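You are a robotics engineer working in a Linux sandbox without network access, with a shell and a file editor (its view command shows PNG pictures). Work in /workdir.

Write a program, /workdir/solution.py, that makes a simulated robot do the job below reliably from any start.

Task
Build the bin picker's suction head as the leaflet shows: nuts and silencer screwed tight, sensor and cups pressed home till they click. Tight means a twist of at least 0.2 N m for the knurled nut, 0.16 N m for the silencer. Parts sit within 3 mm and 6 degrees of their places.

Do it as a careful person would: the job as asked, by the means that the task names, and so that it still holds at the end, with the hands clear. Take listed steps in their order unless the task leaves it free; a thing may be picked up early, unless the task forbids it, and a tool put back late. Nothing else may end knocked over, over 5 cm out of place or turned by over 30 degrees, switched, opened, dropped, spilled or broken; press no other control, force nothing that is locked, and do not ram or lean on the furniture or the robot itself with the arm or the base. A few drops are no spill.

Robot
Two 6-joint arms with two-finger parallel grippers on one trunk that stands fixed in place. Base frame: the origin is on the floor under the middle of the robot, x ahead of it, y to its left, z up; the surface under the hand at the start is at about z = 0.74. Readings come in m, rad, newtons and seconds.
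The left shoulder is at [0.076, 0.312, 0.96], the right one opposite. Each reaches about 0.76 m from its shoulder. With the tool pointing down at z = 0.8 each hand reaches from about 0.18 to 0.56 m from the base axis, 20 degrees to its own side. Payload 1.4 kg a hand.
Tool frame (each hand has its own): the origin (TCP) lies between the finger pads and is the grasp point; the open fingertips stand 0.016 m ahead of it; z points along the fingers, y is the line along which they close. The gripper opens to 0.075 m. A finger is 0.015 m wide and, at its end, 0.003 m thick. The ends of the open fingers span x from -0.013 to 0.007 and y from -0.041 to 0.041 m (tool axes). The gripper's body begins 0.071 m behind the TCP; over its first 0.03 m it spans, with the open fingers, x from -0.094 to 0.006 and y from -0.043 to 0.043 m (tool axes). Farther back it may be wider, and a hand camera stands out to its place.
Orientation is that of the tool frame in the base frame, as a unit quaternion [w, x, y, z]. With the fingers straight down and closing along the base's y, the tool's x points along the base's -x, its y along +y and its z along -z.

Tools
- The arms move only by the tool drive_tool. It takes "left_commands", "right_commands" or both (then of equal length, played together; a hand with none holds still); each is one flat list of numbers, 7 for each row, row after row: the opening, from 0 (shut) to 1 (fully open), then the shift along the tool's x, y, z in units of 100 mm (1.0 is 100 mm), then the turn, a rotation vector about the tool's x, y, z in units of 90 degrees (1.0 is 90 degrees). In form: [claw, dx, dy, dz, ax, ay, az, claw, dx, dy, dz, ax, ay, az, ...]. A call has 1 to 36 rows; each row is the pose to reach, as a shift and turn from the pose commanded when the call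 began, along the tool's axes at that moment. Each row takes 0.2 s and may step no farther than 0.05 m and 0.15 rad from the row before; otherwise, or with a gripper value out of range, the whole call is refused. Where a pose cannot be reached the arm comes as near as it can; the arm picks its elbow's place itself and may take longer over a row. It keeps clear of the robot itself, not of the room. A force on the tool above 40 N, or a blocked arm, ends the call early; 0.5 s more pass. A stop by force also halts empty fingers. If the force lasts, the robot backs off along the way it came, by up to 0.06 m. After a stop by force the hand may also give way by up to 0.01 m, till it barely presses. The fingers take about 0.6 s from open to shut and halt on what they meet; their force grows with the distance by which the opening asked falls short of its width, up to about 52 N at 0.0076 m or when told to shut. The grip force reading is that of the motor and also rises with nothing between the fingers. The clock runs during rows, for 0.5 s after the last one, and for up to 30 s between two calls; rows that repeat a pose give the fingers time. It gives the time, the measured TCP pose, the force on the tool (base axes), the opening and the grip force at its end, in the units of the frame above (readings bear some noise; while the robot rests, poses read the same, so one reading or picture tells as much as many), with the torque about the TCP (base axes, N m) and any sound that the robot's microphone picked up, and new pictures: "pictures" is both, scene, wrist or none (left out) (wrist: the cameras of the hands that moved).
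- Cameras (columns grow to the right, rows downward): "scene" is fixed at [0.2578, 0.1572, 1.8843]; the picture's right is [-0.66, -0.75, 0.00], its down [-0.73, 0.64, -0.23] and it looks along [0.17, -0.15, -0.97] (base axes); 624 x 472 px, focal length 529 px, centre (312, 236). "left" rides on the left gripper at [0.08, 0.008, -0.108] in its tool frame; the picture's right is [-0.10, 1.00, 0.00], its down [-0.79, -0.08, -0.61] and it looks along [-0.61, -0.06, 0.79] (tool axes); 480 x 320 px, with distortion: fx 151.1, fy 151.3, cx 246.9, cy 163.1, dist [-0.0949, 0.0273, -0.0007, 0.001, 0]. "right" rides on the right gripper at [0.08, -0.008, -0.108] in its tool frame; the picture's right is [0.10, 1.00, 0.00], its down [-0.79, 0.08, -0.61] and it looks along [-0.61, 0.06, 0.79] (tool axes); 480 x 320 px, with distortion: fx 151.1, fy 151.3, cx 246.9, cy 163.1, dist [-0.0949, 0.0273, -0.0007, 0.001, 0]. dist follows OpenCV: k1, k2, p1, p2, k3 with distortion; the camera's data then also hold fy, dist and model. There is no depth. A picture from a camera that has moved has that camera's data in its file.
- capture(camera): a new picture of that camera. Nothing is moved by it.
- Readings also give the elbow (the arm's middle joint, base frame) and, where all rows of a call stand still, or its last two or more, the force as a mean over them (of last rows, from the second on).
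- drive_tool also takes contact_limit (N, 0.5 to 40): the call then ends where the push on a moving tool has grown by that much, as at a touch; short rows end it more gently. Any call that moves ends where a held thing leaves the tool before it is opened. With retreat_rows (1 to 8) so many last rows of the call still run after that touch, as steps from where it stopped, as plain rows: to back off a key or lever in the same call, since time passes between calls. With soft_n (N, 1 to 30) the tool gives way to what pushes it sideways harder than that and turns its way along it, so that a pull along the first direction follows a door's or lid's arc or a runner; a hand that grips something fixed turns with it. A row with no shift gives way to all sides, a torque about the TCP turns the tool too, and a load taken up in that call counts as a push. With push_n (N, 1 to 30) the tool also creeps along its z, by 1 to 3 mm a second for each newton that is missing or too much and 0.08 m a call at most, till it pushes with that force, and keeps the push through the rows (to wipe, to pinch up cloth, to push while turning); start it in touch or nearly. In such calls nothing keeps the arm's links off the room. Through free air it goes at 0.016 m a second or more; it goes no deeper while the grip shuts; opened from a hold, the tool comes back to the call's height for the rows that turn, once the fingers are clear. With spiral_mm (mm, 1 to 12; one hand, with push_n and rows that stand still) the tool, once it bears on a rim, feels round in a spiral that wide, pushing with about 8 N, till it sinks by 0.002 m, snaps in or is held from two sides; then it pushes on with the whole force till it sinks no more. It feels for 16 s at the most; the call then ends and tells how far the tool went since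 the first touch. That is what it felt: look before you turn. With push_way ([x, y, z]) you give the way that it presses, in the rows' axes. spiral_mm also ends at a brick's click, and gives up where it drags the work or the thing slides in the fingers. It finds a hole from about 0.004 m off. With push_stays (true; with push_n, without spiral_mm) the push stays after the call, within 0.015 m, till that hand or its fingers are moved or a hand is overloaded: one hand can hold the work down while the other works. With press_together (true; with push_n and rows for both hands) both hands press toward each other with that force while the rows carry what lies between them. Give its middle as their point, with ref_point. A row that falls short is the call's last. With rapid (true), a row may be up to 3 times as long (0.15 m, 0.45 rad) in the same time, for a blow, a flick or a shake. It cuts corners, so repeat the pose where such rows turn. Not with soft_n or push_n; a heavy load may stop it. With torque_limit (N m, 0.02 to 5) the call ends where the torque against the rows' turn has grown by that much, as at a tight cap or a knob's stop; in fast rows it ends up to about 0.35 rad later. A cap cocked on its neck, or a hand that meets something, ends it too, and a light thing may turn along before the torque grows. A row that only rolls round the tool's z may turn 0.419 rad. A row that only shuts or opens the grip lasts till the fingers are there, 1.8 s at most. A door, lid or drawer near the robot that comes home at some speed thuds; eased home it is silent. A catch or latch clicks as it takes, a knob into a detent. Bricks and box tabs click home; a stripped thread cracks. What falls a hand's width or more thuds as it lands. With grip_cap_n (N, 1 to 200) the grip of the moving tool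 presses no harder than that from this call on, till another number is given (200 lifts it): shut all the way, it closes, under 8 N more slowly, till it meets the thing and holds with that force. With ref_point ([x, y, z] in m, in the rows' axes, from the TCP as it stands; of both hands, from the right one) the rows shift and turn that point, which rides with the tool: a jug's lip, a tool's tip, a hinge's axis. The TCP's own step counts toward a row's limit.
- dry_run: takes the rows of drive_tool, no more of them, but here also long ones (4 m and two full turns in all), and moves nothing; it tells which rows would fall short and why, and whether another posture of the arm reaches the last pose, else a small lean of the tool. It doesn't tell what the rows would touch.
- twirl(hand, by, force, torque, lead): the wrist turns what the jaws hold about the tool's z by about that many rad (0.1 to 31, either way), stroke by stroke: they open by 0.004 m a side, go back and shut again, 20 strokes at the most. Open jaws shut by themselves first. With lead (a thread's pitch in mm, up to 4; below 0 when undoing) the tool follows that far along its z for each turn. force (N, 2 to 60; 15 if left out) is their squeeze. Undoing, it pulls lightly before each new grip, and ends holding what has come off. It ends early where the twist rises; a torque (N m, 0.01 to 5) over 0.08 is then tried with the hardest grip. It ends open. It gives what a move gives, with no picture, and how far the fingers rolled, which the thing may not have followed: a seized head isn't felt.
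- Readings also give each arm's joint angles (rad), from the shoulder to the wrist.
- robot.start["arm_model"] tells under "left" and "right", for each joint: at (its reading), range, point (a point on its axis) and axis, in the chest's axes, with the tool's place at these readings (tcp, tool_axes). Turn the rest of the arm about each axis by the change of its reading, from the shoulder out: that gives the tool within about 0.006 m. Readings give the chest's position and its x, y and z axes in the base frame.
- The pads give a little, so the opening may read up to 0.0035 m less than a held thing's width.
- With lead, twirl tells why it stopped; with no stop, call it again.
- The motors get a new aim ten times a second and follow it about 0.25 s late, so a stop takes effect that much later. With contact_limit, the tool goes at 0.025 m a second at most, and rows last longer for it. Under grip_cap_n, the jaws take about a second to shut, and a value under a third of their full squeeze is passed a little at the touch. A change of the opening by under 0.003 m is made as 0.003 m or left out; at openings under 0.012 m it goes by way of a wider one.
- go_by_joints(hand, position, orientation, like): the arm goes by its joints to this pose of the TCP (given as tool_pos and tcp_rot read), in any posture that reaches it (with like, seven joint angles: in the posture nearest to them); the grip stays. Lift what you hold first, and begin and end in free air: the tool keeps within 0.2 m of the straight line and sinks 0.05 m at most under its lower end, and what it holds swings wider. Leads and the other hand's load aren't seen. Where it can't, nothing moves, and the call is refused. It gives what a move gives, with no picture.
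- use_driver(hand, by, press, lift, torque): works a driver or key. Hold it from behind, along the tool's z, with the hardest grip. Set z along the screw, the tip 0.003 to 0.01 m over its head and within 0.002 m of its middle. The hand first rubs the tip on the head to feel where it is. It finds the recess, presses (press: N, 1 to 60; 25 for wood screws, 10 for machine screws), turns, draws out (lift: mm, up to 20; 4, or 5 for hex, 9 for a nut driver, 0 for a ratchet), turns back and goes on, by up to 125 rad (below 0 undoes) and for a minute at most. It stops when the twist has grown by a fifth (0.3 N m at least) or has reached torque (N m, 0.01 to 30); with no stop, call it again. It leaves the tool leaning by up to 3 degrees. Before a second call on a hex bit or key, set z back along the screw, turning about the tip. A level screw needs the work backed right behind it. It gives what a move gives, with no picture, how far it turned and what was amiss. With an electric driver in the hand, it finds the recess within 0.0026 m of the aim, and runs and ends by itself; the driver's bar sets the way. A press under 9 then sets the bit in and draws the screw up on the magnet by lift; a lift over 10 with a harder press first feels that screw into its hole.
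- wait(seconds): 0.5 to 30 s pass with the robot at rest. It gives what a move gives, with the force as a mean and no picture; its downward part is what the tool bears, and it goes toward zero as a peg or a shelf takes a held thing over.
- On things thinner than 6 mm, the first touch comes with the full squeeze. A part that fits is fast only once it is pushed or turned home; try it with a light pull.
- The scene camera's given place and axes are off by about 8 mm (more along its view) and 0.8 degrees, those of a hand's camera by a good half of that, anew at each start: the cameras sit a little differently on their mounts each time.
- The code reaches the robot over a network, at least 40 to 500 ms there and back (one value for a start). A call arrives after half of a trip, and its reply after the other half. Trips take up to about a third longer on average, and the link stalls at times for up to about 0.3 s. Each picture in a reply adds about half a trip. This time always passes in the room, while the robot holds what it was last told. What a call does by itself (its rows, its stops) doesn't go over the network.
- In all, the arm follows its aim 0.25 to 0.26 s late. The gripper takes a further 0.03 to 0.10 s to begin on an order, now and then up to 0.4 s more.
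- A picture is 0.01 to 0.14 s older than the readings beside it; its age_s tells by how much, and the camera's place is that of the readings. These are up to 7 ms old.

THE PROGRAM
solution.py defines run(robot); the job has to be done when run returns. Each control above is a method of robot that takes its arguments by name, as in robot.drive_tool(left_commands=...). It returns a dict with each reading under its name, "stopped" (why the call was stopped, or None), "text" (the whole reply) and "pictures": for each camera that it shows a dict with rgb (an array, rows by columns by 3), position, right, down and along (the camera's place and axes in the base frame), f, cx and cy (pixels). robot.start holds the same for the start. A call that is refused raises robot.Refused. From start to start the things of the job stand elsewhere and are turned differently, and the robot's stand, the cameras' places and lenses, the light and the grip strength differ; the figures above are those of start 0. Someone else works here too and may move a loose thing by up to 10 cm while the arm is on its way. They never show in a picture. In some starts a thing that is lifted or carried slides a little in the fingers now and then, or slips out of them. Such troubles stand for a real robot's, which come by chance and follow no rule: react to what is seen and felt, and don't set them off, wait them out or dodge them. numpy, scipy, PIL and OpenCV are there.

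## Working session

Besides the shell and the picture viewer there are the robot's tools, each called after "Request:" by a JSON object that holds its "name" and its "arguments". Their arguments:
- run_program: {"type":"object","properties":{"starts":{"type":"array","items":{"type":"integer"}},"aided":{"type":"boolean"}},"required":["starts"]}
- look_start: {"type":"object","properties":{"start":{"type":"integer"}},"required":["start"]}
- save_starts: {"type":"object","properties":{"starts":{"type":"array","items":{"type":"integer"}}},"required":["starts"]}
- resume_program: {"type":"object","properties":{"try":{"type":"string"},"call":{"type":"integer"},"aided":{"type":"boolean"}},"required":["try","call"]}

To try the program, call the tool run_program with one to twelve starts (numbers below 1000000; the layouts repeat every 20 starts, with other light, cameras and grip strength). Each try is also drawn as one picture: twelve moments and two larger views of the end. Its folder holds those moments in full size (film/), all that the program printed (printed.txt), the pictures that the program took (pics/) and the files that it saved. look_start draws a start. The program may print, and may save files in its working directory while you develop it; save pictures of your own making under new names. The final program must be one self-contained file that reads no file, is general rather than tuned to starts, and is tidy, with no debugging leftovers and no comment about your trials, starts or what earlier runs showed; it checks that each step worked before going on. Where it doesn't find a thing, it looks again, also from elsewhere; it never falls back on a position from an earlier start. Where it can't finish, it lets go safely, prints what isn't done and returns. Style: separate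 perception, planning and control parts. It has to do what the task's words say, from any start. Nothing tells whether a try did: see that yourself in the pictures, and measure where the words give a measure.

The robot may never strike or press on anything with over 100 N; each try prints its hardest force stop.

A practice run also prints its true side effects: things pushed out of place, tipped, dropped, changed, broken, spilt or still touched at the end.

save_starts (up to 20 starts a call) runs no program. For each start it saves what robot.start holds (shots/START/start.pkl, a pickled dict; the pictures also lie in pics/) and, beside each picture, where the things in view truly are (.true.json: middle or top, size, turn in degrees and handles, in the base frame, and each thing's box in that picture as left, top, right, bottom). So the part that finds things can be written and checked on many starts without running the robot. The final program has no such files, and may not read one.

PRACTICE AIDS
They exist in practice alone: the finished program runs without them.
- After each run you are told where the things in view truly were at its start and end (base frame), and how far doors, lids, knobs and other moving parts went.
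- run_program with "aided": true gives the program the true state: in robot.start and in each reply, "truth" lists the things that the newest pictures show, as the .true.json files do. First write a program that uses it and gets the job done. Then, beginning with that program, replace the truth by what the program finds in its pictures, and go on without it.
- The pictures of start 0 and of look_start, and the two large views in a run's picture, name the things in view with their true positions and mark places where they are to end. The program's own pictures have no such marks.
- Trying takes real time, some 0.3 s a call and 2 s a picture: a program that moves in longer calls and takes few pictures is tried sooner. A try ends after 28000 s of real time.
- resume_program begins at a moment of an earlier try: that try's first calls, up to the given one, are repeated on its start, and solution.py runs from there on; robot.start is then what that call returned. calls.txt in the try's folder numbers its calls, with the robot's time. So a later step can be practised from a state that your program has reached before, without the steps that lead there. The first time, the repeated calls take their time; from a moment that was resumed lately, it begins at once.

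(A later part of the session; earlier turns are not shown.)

View /workdir/v/leaf0.png

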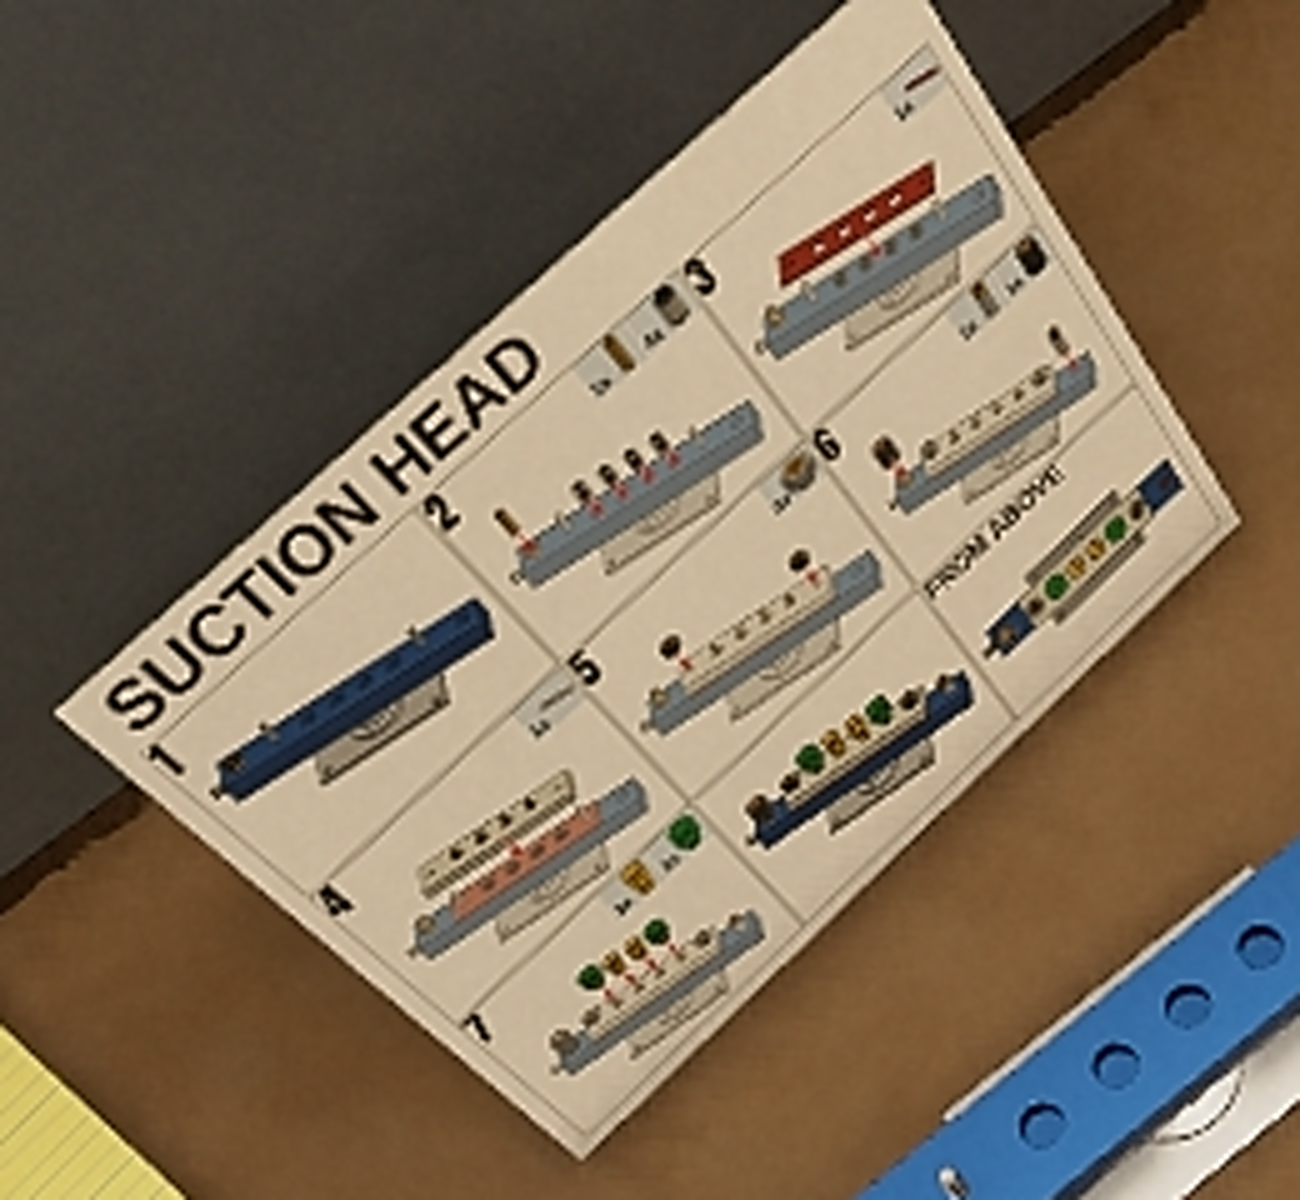

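View /workdir/v/m0.png

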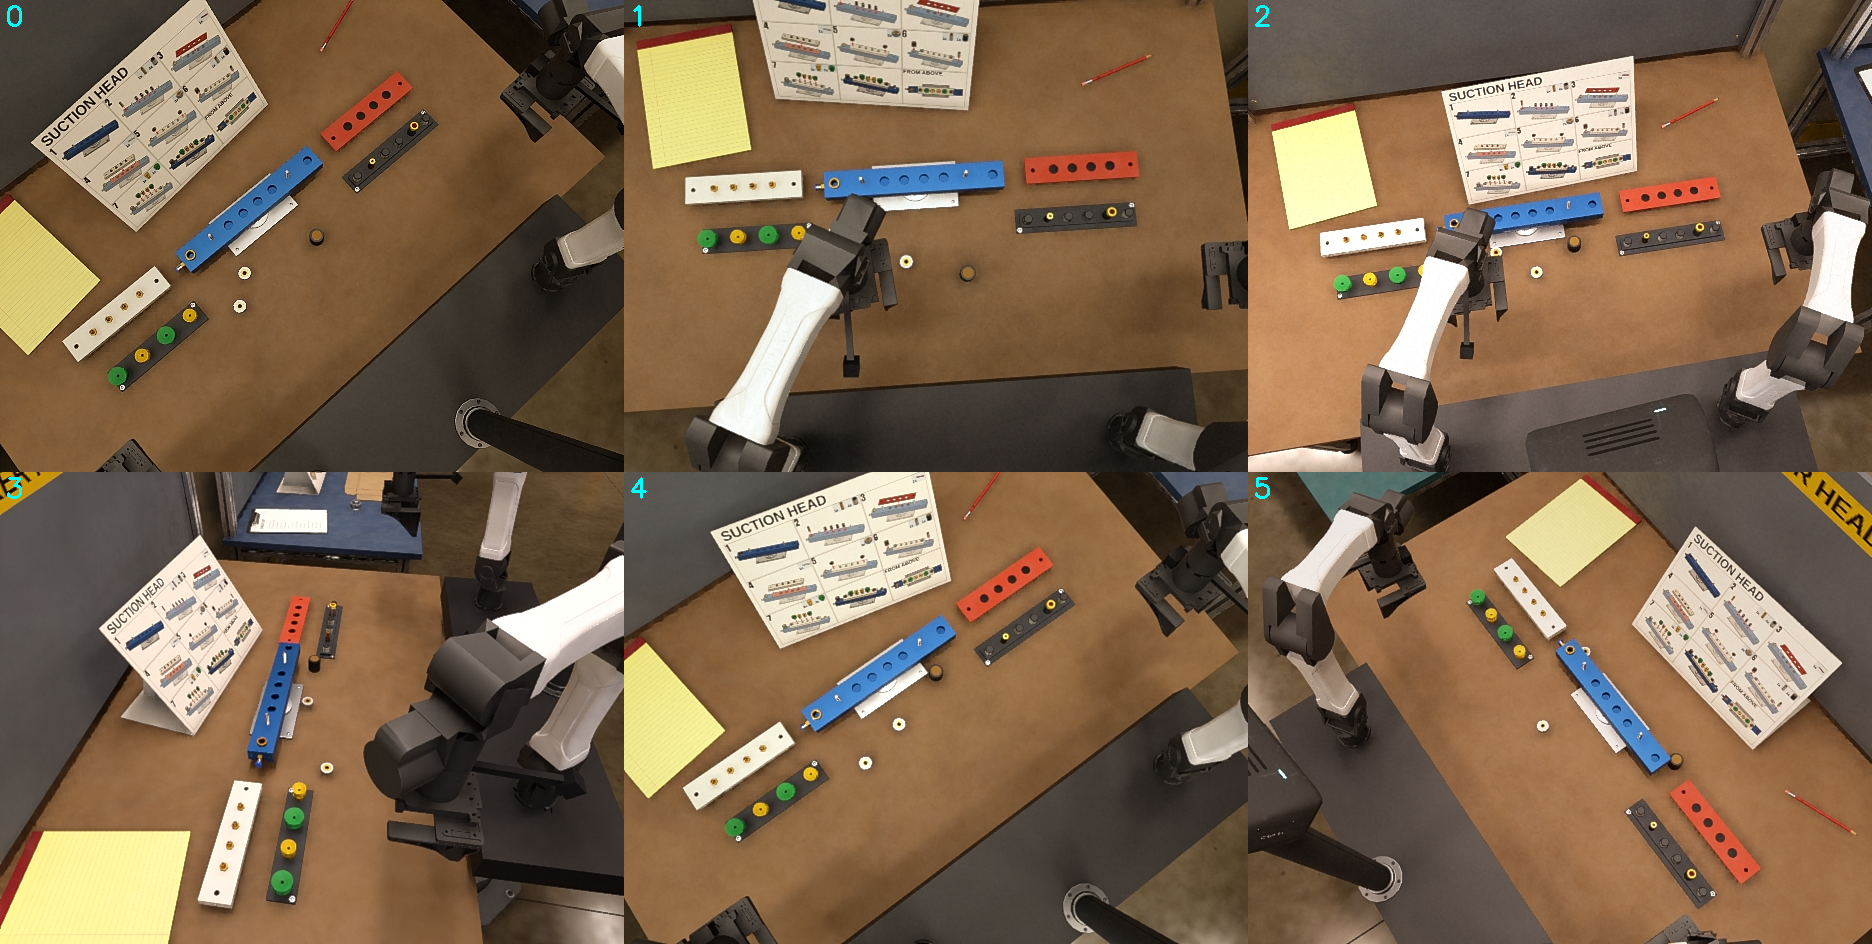

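View /workdir/v/m6.png

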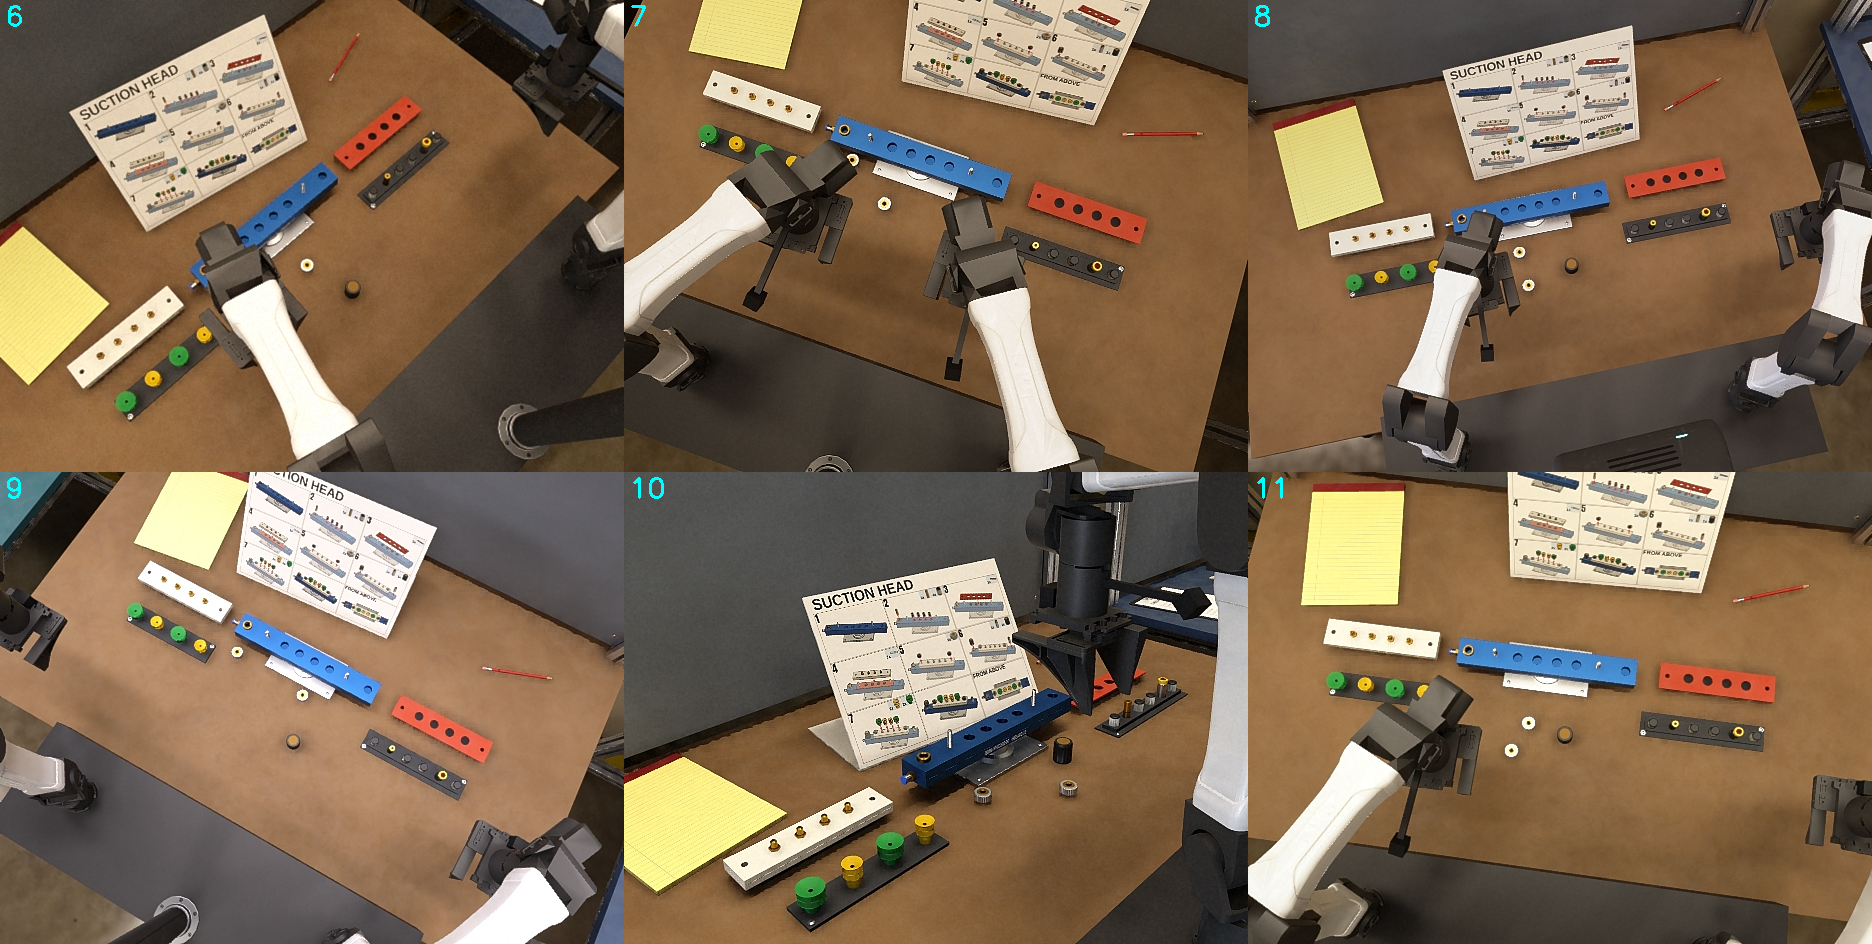

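View /workdir/v/m12.png

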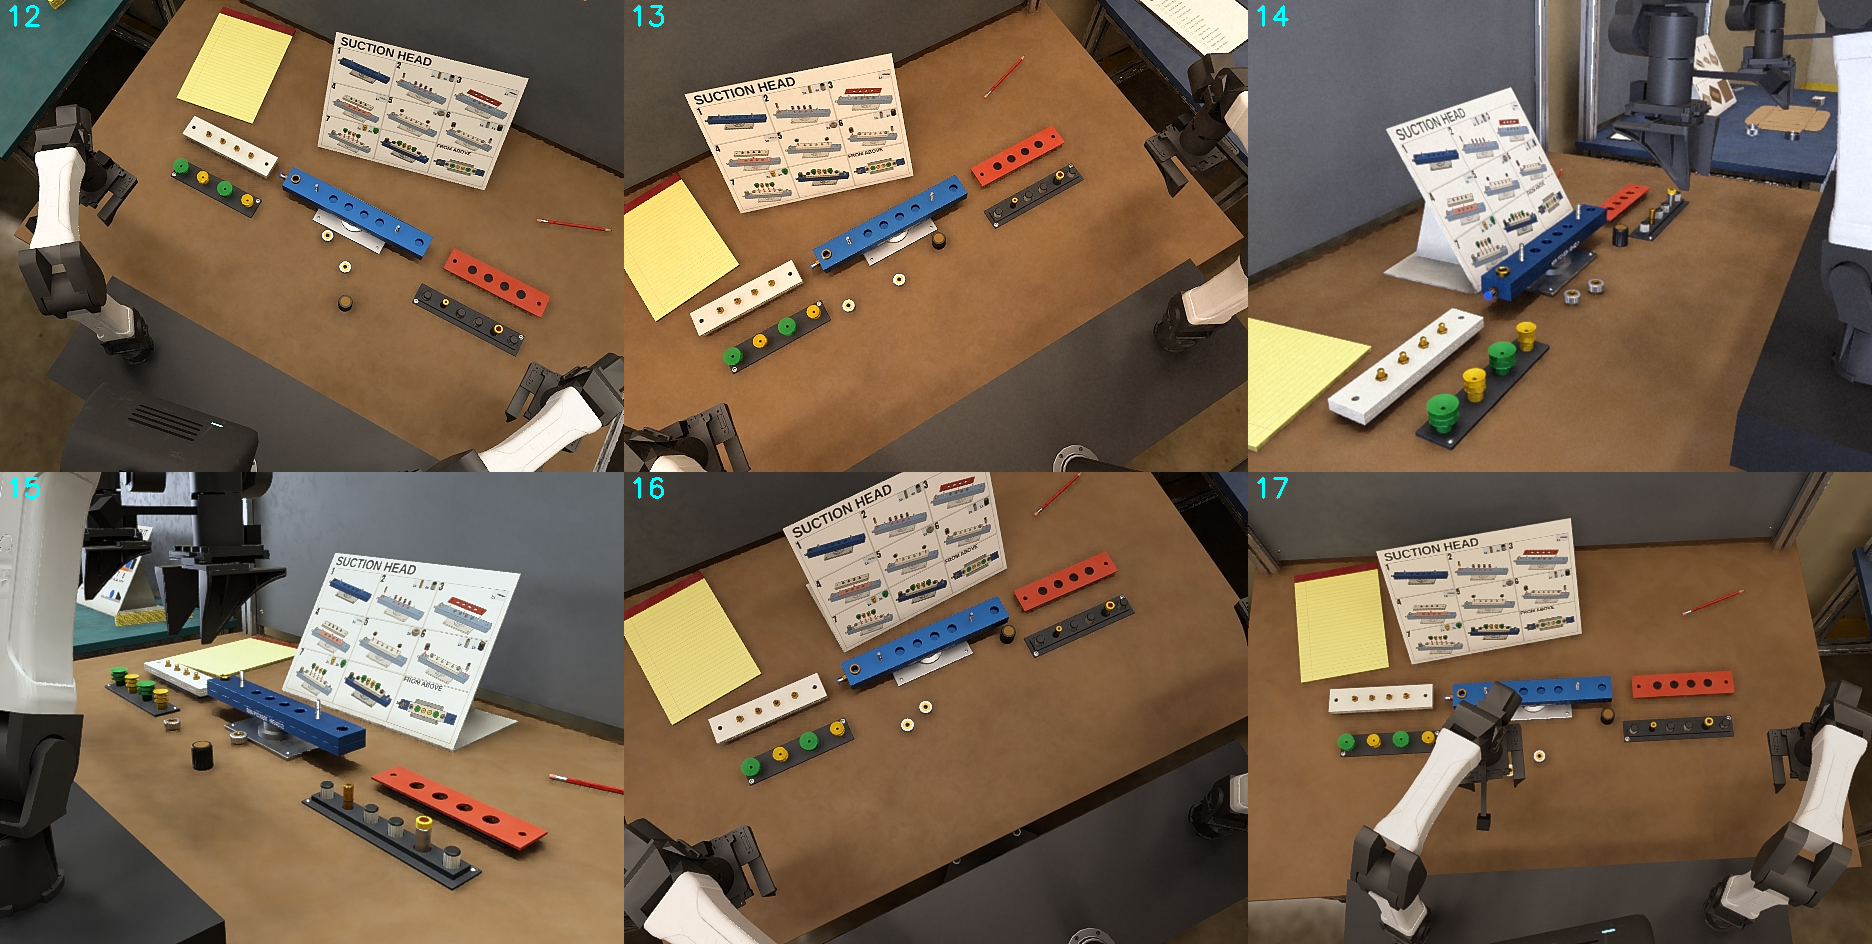

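```bash
cd /workdir; cat > tr.py <<'E'
import json
for i in range(20):
    T={}
    for c in ['scene','left','right']:
        for t in json.load(open(f'shots/{i}/pics/000_{c}.true.json'))['things']:
            T[(t['name'],tuple(t['centre']))]=t
    print(i,' | '.join(f"{k[0].split()[0][:4]} {k[1][0]:.3f},{k[1][1]:.3f}"+(f",{T[k]['yaw']:.0f}" if k[0] in('gasket','cup plate') else '')+(f" z{k[1][2]}" if k[0] in('gasket','silencer') else '') for k in sorted(T) if k[0] in('gasket','cup plate','knurled nut','silencer','ejector nozzle','proximity sensor','large suction cup')),len(T))
E
python3 tr.py
```

```text
0 cup 0.581,0.405,-90 | ejec 0.476,-0.222 | gask 0.581,-0.305,-90 z0.756 | knur 0.425,0.202 | knur 0.474,0.149 | larg 0.476,0.354 | larg 0.476,0.478 | prox 0.476,-0.348 | sile 0.431,-0.020 z0.758 15
1 cup 0.581,0.405,-90 | ejec 0.476,-0.222 | gask 0.581,-0.305,-90 z0.756 | knur 0.405,0.077 | knur 0.473,0.224 | larg 0.476,0.354 | larg 0.476,0.478 | prox 0.476,-0.348 | sile 0.372,-0.047 z0.758 15
2 cup 0.581,0.405,-90 | ejec 0.476,-0.222 | gask 0.581,-0.305,-90 z0.756 | knur 0.438,0.041 | knur 0.501,0.127 | larg 0.476,0.354 | larg 0.476,0.478 | prox 0.476,-0.348 | sile 0.492,-0.056 z0.758 15
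3 cup 0.581,0.405,-90 | ejec 0.476,-0.222 | gask 0.581,-0.305,-90 z0.756 | knur 0.429,0.217 | knur 0.497,0.025 | larg 0.476,0.354 | larg 0.476,0.478 | prox 0.476,-0.348 | sile 0.499,-0.111 z0.758 15
4 cup 0.581,0.405,-90 | ejec 0.476,-0.222 | gask 0.581,-0.305,-90 z0.756 | knur 0.430,0.186 | knur 0.457,0.080 | larg 0.476,0.354 | larg 0.476,0.478 | prox 0.476,-0.348 | sile 0.503,-0.053 z0.758 15
5 cup 0.581,0.405,-90 | ejec 0.476,-0.222 | gask 0.581,-0.305,-90 z0.756 | knur 0.416,0.110 | knur 0.608,0.207 | larg 0.476,0.354 | larg 0.476,0.478 | prox 0.476,-0.348 | sile 0.610,-0.136 z0.758 15
6 cup 0.581,0.405,-90 | ejec 0.476,-0.222 | gask 0.581,-0.305,-90 z0.756 | knur 0.451,0.041 | knur 0.500,0.148 | larg 0.476,0.354 | larg 0.476,0.478 | prox 0.476,-0.348 | sile 0.347,0.009 z0.758 15
7 cup 0.581,0.405,-90 | ejec 0.476,-0.222 | gask 0.581,-0.305,-90 z0.756 | knur 0.461,0.092 | knur 0.526,0.186 | larg 0.476,0.354 | larg 0.476,0.478 | prox 0.476,-0.348 | sile 0.428,-0.113 z0.758 15
8 cup 0.581,0.405,-90 | ejec 0.476,-0.222 | gask 0.585,-0.306,-90 z0.756 | knur 0.395,0.089 | knur 0.477,0.095 | larg 0.476,0.354 | larg 0.476,0.478 | prox 0.476,-0.348 | sile 0.419,-0.017 z0.758 15
9 cup 0.581,0.405,-90 | ejec 0.476,-0.222 | gask 0.581,-0.305,-90 z0.756 | knur 0.493,0.021 | knur 0.510,0.213 | larg 0.476,0.354 | larg 0.476,0.478 | prox 0.476,-0.348 | sile 0.383,-0.015 z0.758 15
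10 cup 0.581,0.405,-90 | ejec 0.476,-0.222 | gask 0.581,-0.305,-90 z0.756 | knur 0.410,0.049 | knur 0.492,0.157 | larg 0.476,0.354 | larg 0.476,0.478 | prox 0.476,-0.348 | sile 0.478,-0.027 z0.758 15
11 cup 0.581,0.405,-90 | ejec 0.476,-0.222 | gask 0.581,-0.305,-90 z0.756 | knur 0.383,0.099 | knur 0.444,0.072 | larg 0.476,0.354 | larg 0.476,0.478 | prox 0.476,-0.348 | sile 0.428,-0.005 z0.758 15
12 cup 0.581,0.405,-90 | ejec 0.476,-0.222 | gask 0.581,-0.305,-90 z0.756 | knur 0.448,0.015 | knur 0.496,0.087 | larg 0.476,0.354 | larg 0.476,0.478 | prox 0.476,-0.348 | sile 0.372,-0.026 z0.758 15
13 cup 0.581,0.405,-90 | ejec 0.476,-0.222 | gask 0.581,-0.305,-90 z0.756 | knur 0.452,0.097 | knur 0.456,0.222 | larg 0.476,0.354 | larg 0.476,0.478 | prox 0.476,-0.348 | sile 0.486,-0.025 z0.758 15
14 cup 0.581,0.405,-90 | ejec 0.476,-0.222 | gask 0.581,-0.305,-90 z0.756 | knur 0.464,0.083 | knur 0.482,0.136 | larg 0.476,0.354 | larg 0.476,0.478 | prox 0.476,-0.348 | sile 0.503,-0.116 z0.758 15
15 cup 0.581,0.405,-90 | ejec 0.476,-0.222 | gask 0.581,-0.305,-90 z0.756 | knur 0.447,0.198 | knur 0.501,0.071 | larg 0.476,0.354 | larg 0.476,0.478 | prox 0.476,-0.348 | sile 0.409,0.030 z0.758 15
16 cup 0.631,0.355,-90 | ejec 0.526,-0.272 | gask 0.631,-0.355,-90 z0.756 | knur 0.477,0.108 | knur 0.497,0.057 | larg 0.526,0.304 | larg 0.526,0.428 | prox 0.526,-0.398 | sile 0.570,-0.175 z0.758 15
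17 cup 0.581,0.405,-90 | ejec 0.476,-0.222 | gask 0.581,-0.305,-90 z0.756 | knur 0.394,0.109 | knur 0.424,0.041 | larg 0.476,0.354 | larg 0.476,0.478 | prox 0.476,-0.348 | sile 0.510,-0.121 z0.758 15
18 cup 0.581,0.405,-90 | ejec 0.476,-0.222 | gask 0.581,-0.305,-90 z0.756 | knur 0.428,0.202 | knur 0.483,0.067 | larg 0.476,0.354 | larg 0.476,0.478 | prox 0.476,-0.348 | sile 0.422,-0.085 z0.758 15
19 cup 0.581,0.405,-90 | ejec 0.476,-0.222 | gask 0.585,-0.306,-92 z0.756 | knur 0.387,0.125 | knur 0.460,0.082 | larg 0.476,0.354 | larg 0.476,0.478 | prox 0.476,-0.348 | sile 0.441,-0.091 z0.758 15
```

```bash
cd /workdir; cat > kin.py <<'E'
import numpy as np, pickle
from scipy.spatial.transform import Rotation as Rot
def rv(v): return Rot.from_rotvec(v).as_matrix()
def lg(R): return Rot.from_matrix(R).as_rotvec()
IDX=[0,1,3,4,5,6]
class Kin:
    def __init__(s,m,chest):
        s.at=np.array(m['at'])[IDX]; s.rng=np.array(m['range'])[IDX]
        s.pt=np.array(m['point'])[IDX]+chest; s.ax=np.array(m['axis'])[IDX]; s.ax/=np.linalg.norm(s.ax,axis=1)[:,None]
        s.p=np.array(m['tcp'])+chest; s.R=Rot.from_matrix(np.array(m['tool_axes']).T).as_matrix()
    def fk(s,q,jac=False):
        R=np.eye(3);t=np.zeros(3);A=[];P=[]
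        for i in range(6):
            A.append(R@s.ax[i]);P.append(R@s.pt[i]+t)
            Ri=rv(s.ax[i]*(q[i]-s.at[i]))
            t=t+R@(s.pt[i]-Ri@s.pt[i]);R=R@Ri
        p=R@s.p+t;Rt=R@s.R
        if jac:
            A=np.array(A);P=np.array(P)
            return p,Rt,np.vstack([np.cross(A,p-P).T,A.T]),P
        return p,Rt
    def ik(s,p,R,q0,it=60):
        q=np.array(q0,float)
        for k in range(it):
            pc,Rc,J,_=s.fk(q,True)
            e=np.r_[p-pc,0.2*lg(R@Rc.T)];J=J*np.r_[1,1,1,.2,.2,.2][:,None]
            if np.linalg.norm(e)<1e-5:break
            d=np.linalg.solve(J.T@J+1e-4*np.eye(6),J.T@e)
            d*=min(1,0.4/np.abs(d).max())
            q=np.clip(q+d,s.rng[:,0],s.rng[:,1])
        return q,np.linalg.norm(e)
def tool(psi,th):
    R0=np.diag([-1.,1,-1])
    return rv([0,0,np.radians(psi)])@rv([0,-np.radians(th),0])@R0
if __name__=='__main__':
    S=pickle.load(open('shots/0/start.pkl','rb'))
    K={h:Kin(S['arm_model'][h],np.array(S['chest position'])) for h in('left','right')}
    k=K['left']
    np.set_printoptions(precision=4,suppress=True,linewidth=200)
    p,R,J,P=k.fk([0,0,np.pi/2,0,np.pi/2,0],True);print(p,R,P,J[3:].T,sep='\n')
    # max radial reach as function of relative heading and tilt
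    for z in (0.75,0.83):
      print('z',z)
      for th in (-45,-35,-25,-15,0,15,25,35,45,55):
        row=[]
        for dpsi in (0,20,40,60,80,100,110,120,130,140):
            best=0;q=np.array([0,0.6,1.2,1.0,1.57,-np.radians(min(dpsi,110))*1.0])
            for r in np.arange(0.36,0.8,0.005):
                qq,e=k.ik(np.array([0.06+r,0.3,z]),tool(dpsi,th),q,40)
                if e<2e-4: best=r;q=qq
                elif best: break
            row.append(best)
        print(th,np.array(row))
E
time python3 kin.py
```

```text
[0.5653 0.3    1.2401]
[[ 0.     -0.      1.    ]
 [ 0.0001  1.      0.    ]
 [-1.      0.0001  0.    ]]
[[0.06   0.3    0.9191]
 [0.0799 0.3    0.96  ]
 [0.08   0.3    1.224 ]
 [0.325  0.3    1.2841]
 [0.399  0.3    1.3236]
 [0.4343 0.3    1.2841]]
[[ 0.      0.     -1.    ]
 [-0.      1.      0.    ]
 [-0.      1.     -0.    ]
 [-0.      1.      0.    ]
 [-0.0001 -0.      1.    ]
 [-1.     -0.     -0.    ]]
z 0.75
-45 [0.    0.    0.    0.375 0.45  0.53  0.    0.    0.    0.   ]
-35 [0.    0.    0.37  0.415 0.475 0.535 0.    0.    0.    0.   ]
-25 [0.38  0.39  0.41  0.445 0.49  0.    0.    0.    0.    0.   ]
-15 [0.425 0.435 0.45  0.475 0.505 0.    0.    0.    0.    0.   ]
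0 [0.49  0.49  0.5   0.51  0.525 0.    0.    0.    0.    0.   ]
15 [0.555 0.55  0.55  0.545 0.535 0.    0.    0.    0.    0.   ]
25 [0.595 0.59  0.58  0.565 0.54  0.    0.    0.    0.    0.   ]
35 [0.635 0.63  0.61  0.58  0.545 0.    0.    0.    0.    0.   ]
45 [0.675 0.665 0.64  0.6   0.545 0.    0.    0.    0.    0.   ]
55 [0.705 0.695 0.665 0.615 0.54  0.    0.    0.    0.    0.   ]
z 0.83
-45 [0.    0.    0.    0.    0.435 0.53  0.    0.    0.    0.   ]
-35 [0.    0.    0.    0.39  0.46  0.535 0.    0.    0.    0.   ]
-25 [0.    0.36  0.385 0.43  0.48  0.    0.    0.    0.    0.   ]
-15 [0.405 0.415 0.43  0.46  0.495 0.    0.    0.    0.    0.   ]
0 [0.48  0.48  0.485 0.5   0.51  0.    0.    0.    0.    0.   ]
15 [0.54  0.54  0.535 0.53  0.525 0.    0.    0.    0.    0.   ]
25 [0.585 0.58  0.57  0.55  0.53  0.    0.    0.    0.    0.   ]
35 [0.63  0.62  0.6   0.57  0.535 0.    0.    0.    0.    0.   ]
45 [0.67  0.66  0.635 0.59  0.535 0.    0.    0.    0.    0.   ]
55 [0.705 0.695 0.665 0.61  0.535 0.    0.    0.    0.    0.   ]
real	1m2.213s
user	1m2.274s
sys	0m0.056s
```

```bash
cd /workdir; cat > crop.py <<'E'
import sys,cv2,numpy as np
def crop(f,x0,y0,x1,y1,s):
    im=cv2.imread(f)[y0:y1,x0:x1]
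    return cv2.resize(im,None,fx=s,fy=s,interpolation=cv2.INTER_CUBIC)
if __name__=='__main__':
    cv2.imwrite(sys.argv[7] if len(sys.argv)>7 else 'v/c.png',crop(sys.argv[1],*map(int,sys.argv[2:6]),float(sys.argv[6])))
E
python3 -c "
from crop import *
a=crop('shots/15/pics/000_scene.png',90,170,560,430,3.4)
b=crop('shots/10/pics/000_scene.png',90,190,560,465,3.4)
cv2.imwrite('v/c.png',np.vstack([a,b]))
cv2.imwrite('v/d.png',crop('shots/18/pics/000_scene.png',0,60,624,472,2.4))"
```

```text
(no output)
```

View /workdir/v/c.png

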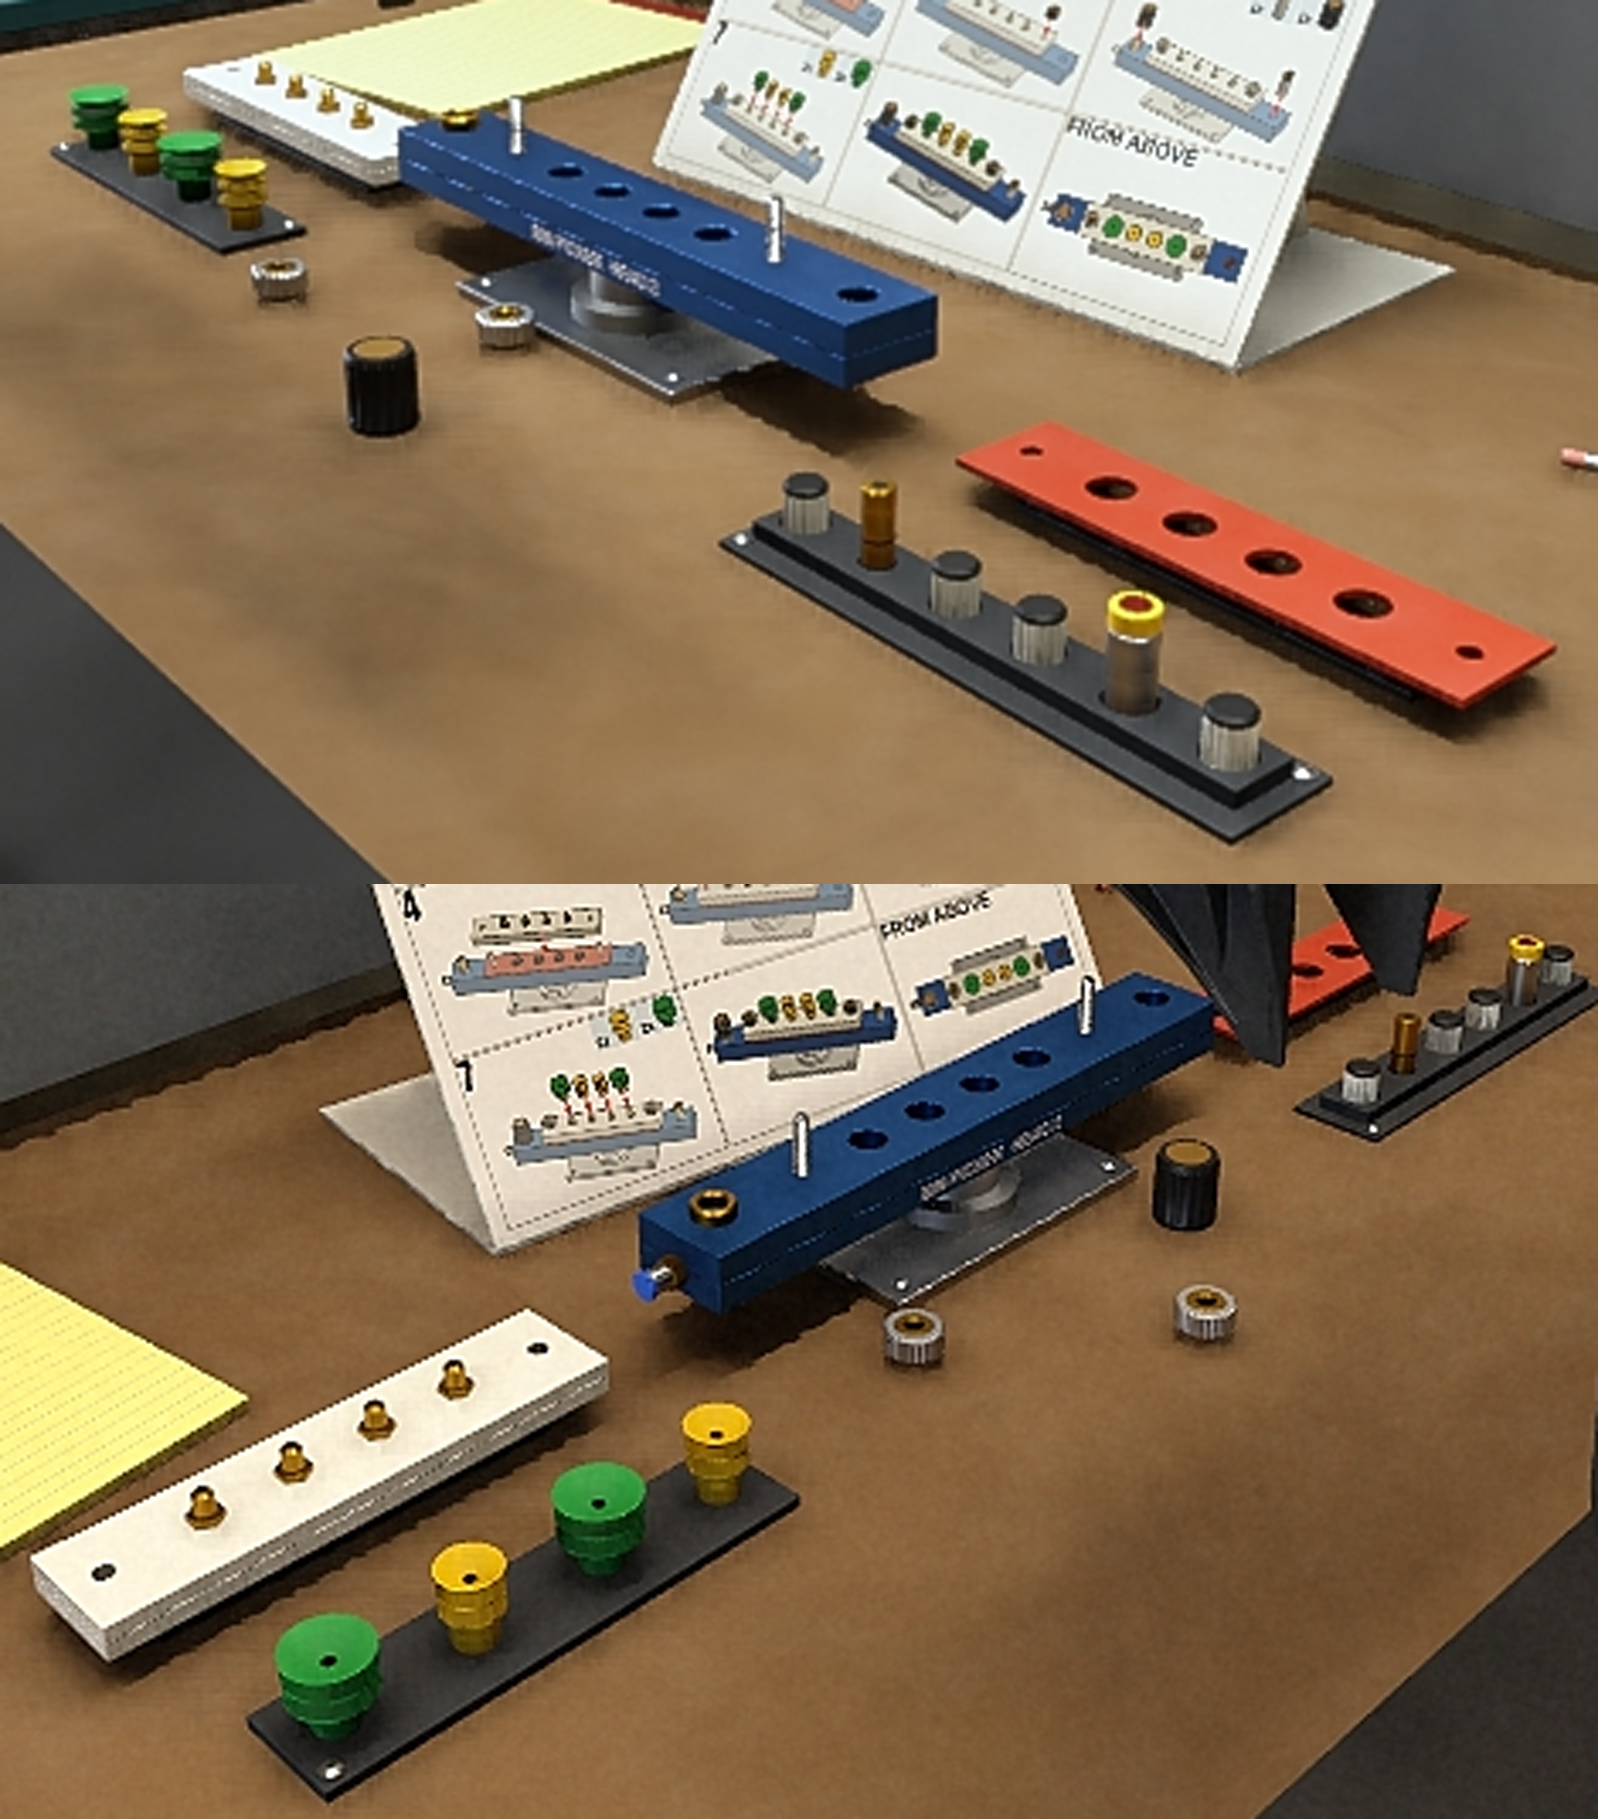

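View /workdir/v/d.png

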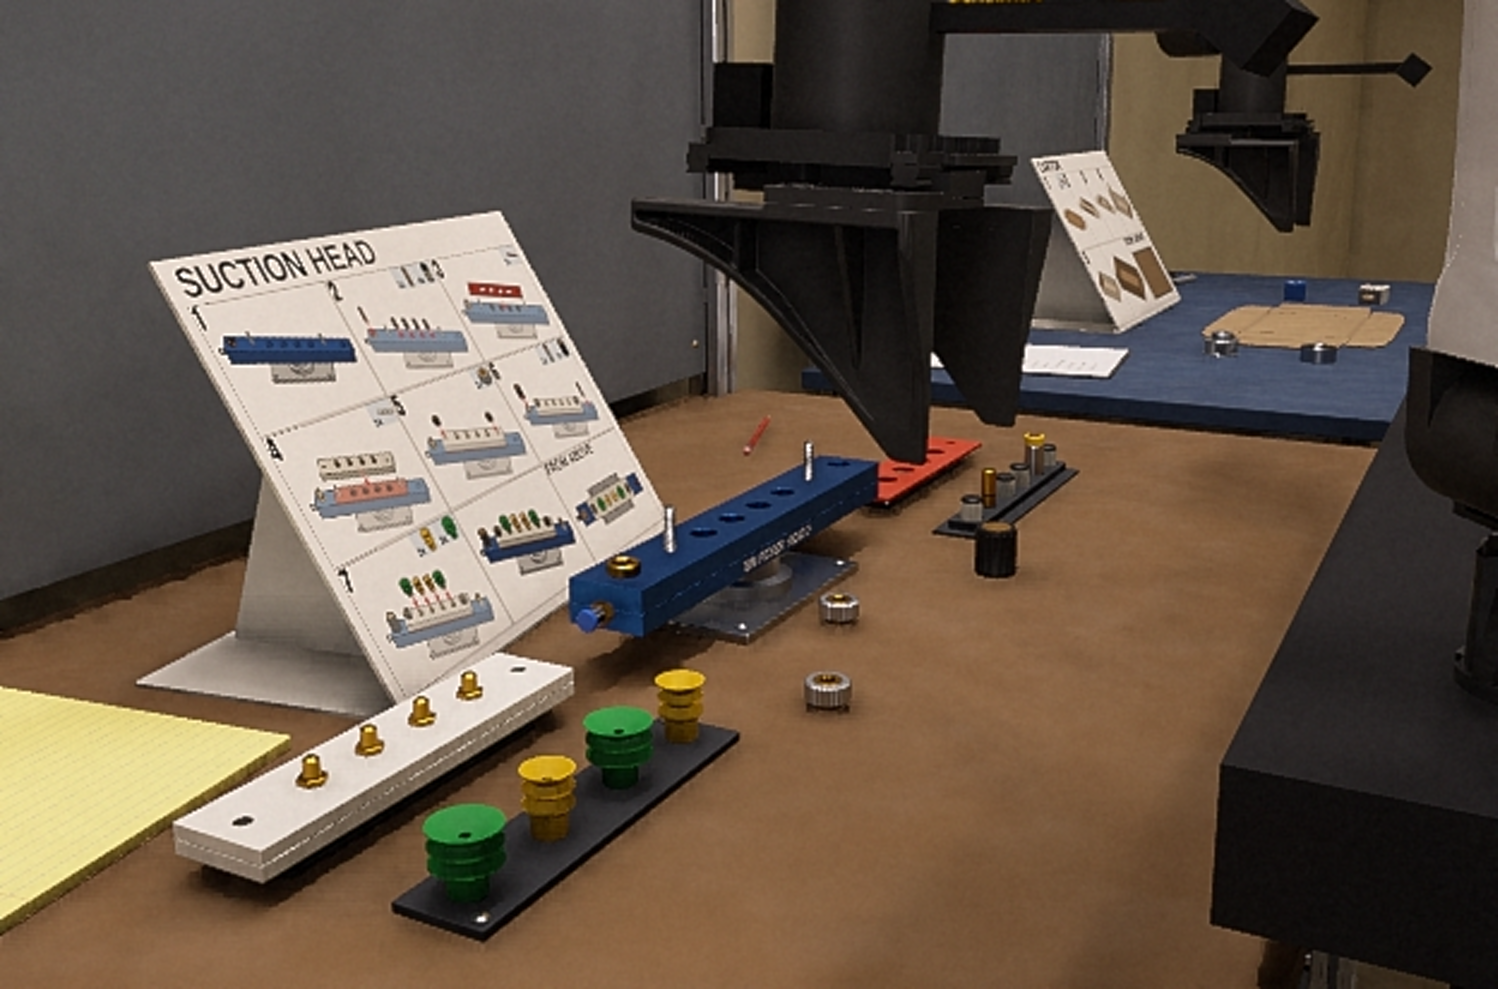

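```bash
cd /workdir; cat > sc.py <<'E'
import pickle,json,numpy as np,cv2
from scipy.optimize import least_squares
from scipy.spatial.transform import Rotation as Rot
def cam(i):
    p=pickle.load(open(f'shots/{i}/start.pkl','rb'))['pictures']['scene']
    R=np.array([p['right'],p['down'],p['along']]);c=p['position']
    T=json.load(open(f'shots/{i}/pics/000_scene.true.json'))['things']
    def proj(x,P):
        Q=(P-c-x[:3])@(Rot.from_rotvec(x[3:]).as_matrix()@R).T
        return Q[:,:2]/Q[:,2:]*p['f']+[p['cx'],p['cy']]
    def res(x):
        r=[]
        for t in T:
            if t['name'] in('gasket','cup plate'):continue
            a=np.linspace(0,6.28,24);rad=t['size'][0]/2
            P=np.vstack([np.c_[t['centre'][0]+rad*np.cos(a),t['centre'][1]+rad*np.sin(a),np.full(24,z)] for z in t['foot_top_z']])
            u=proj(x,P);b=np.array(t['box'])
            r+=[(u[:,0].min()+u[:,0].max()-b[0]-b[2])/2,u[:,1].min()-b[1]] if abs(R[2,2])<0.8 else list((u.min(0)+u.max(0)-b[:2]-b[2:])/2)
        return np.r_[r,x[:3]/0.008,x[3:]/0.014]
    s=least_squares(res,np.zeros(6),loss='soft_l1')
    return p,c+s.x[:3],Rot.from_rotvec(s.x[3:]).as_matrix()@R,s
def ortho(i,z,x0,x1,y0,y1,res=0.0003):
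    p,c,R,s=cam(i)
    X,Y=np.meshgrid(np.arange(x1,x0,-res),np.arange(y1,y0,-res),indexing='ij')
    Q=(np.stack([X,Y,X*0+z],-1)-c)@R.T
    u=(Q[...,:2]/Q[...,2:]*p['f']+[p['cx']-.5,p['cy']-.5]).astype(np.float32)
    return cv2.remap(p['rgb'],u[...,0],u[...,1],cv2.INTER_CUBIC)
if __name__=='__main__':
    ims=[]
    for i in (0,9,12,10,15):
        im=ortho(i,0.80,0.53,0.63,-0.15,0.25,0.00025)
        for y in np.arange(-0.15,0.25,0.05): cv2.line(im,(int((0.25-y)/.00025),0),(int((0.25-y)/.00025),20),(255,255,0),1)
        cv2.line(im,(0,int((0.63-.581)/.00025)),(1600,int((0.63-.581)/.00025)),(255,255,0),1)
        ims.append(im[50:350])
    cv2.imwrite('v/c.png',np.vstack(ims)[:,:,::-1])
E
python3 sc.py
```

```text
(no output)
```

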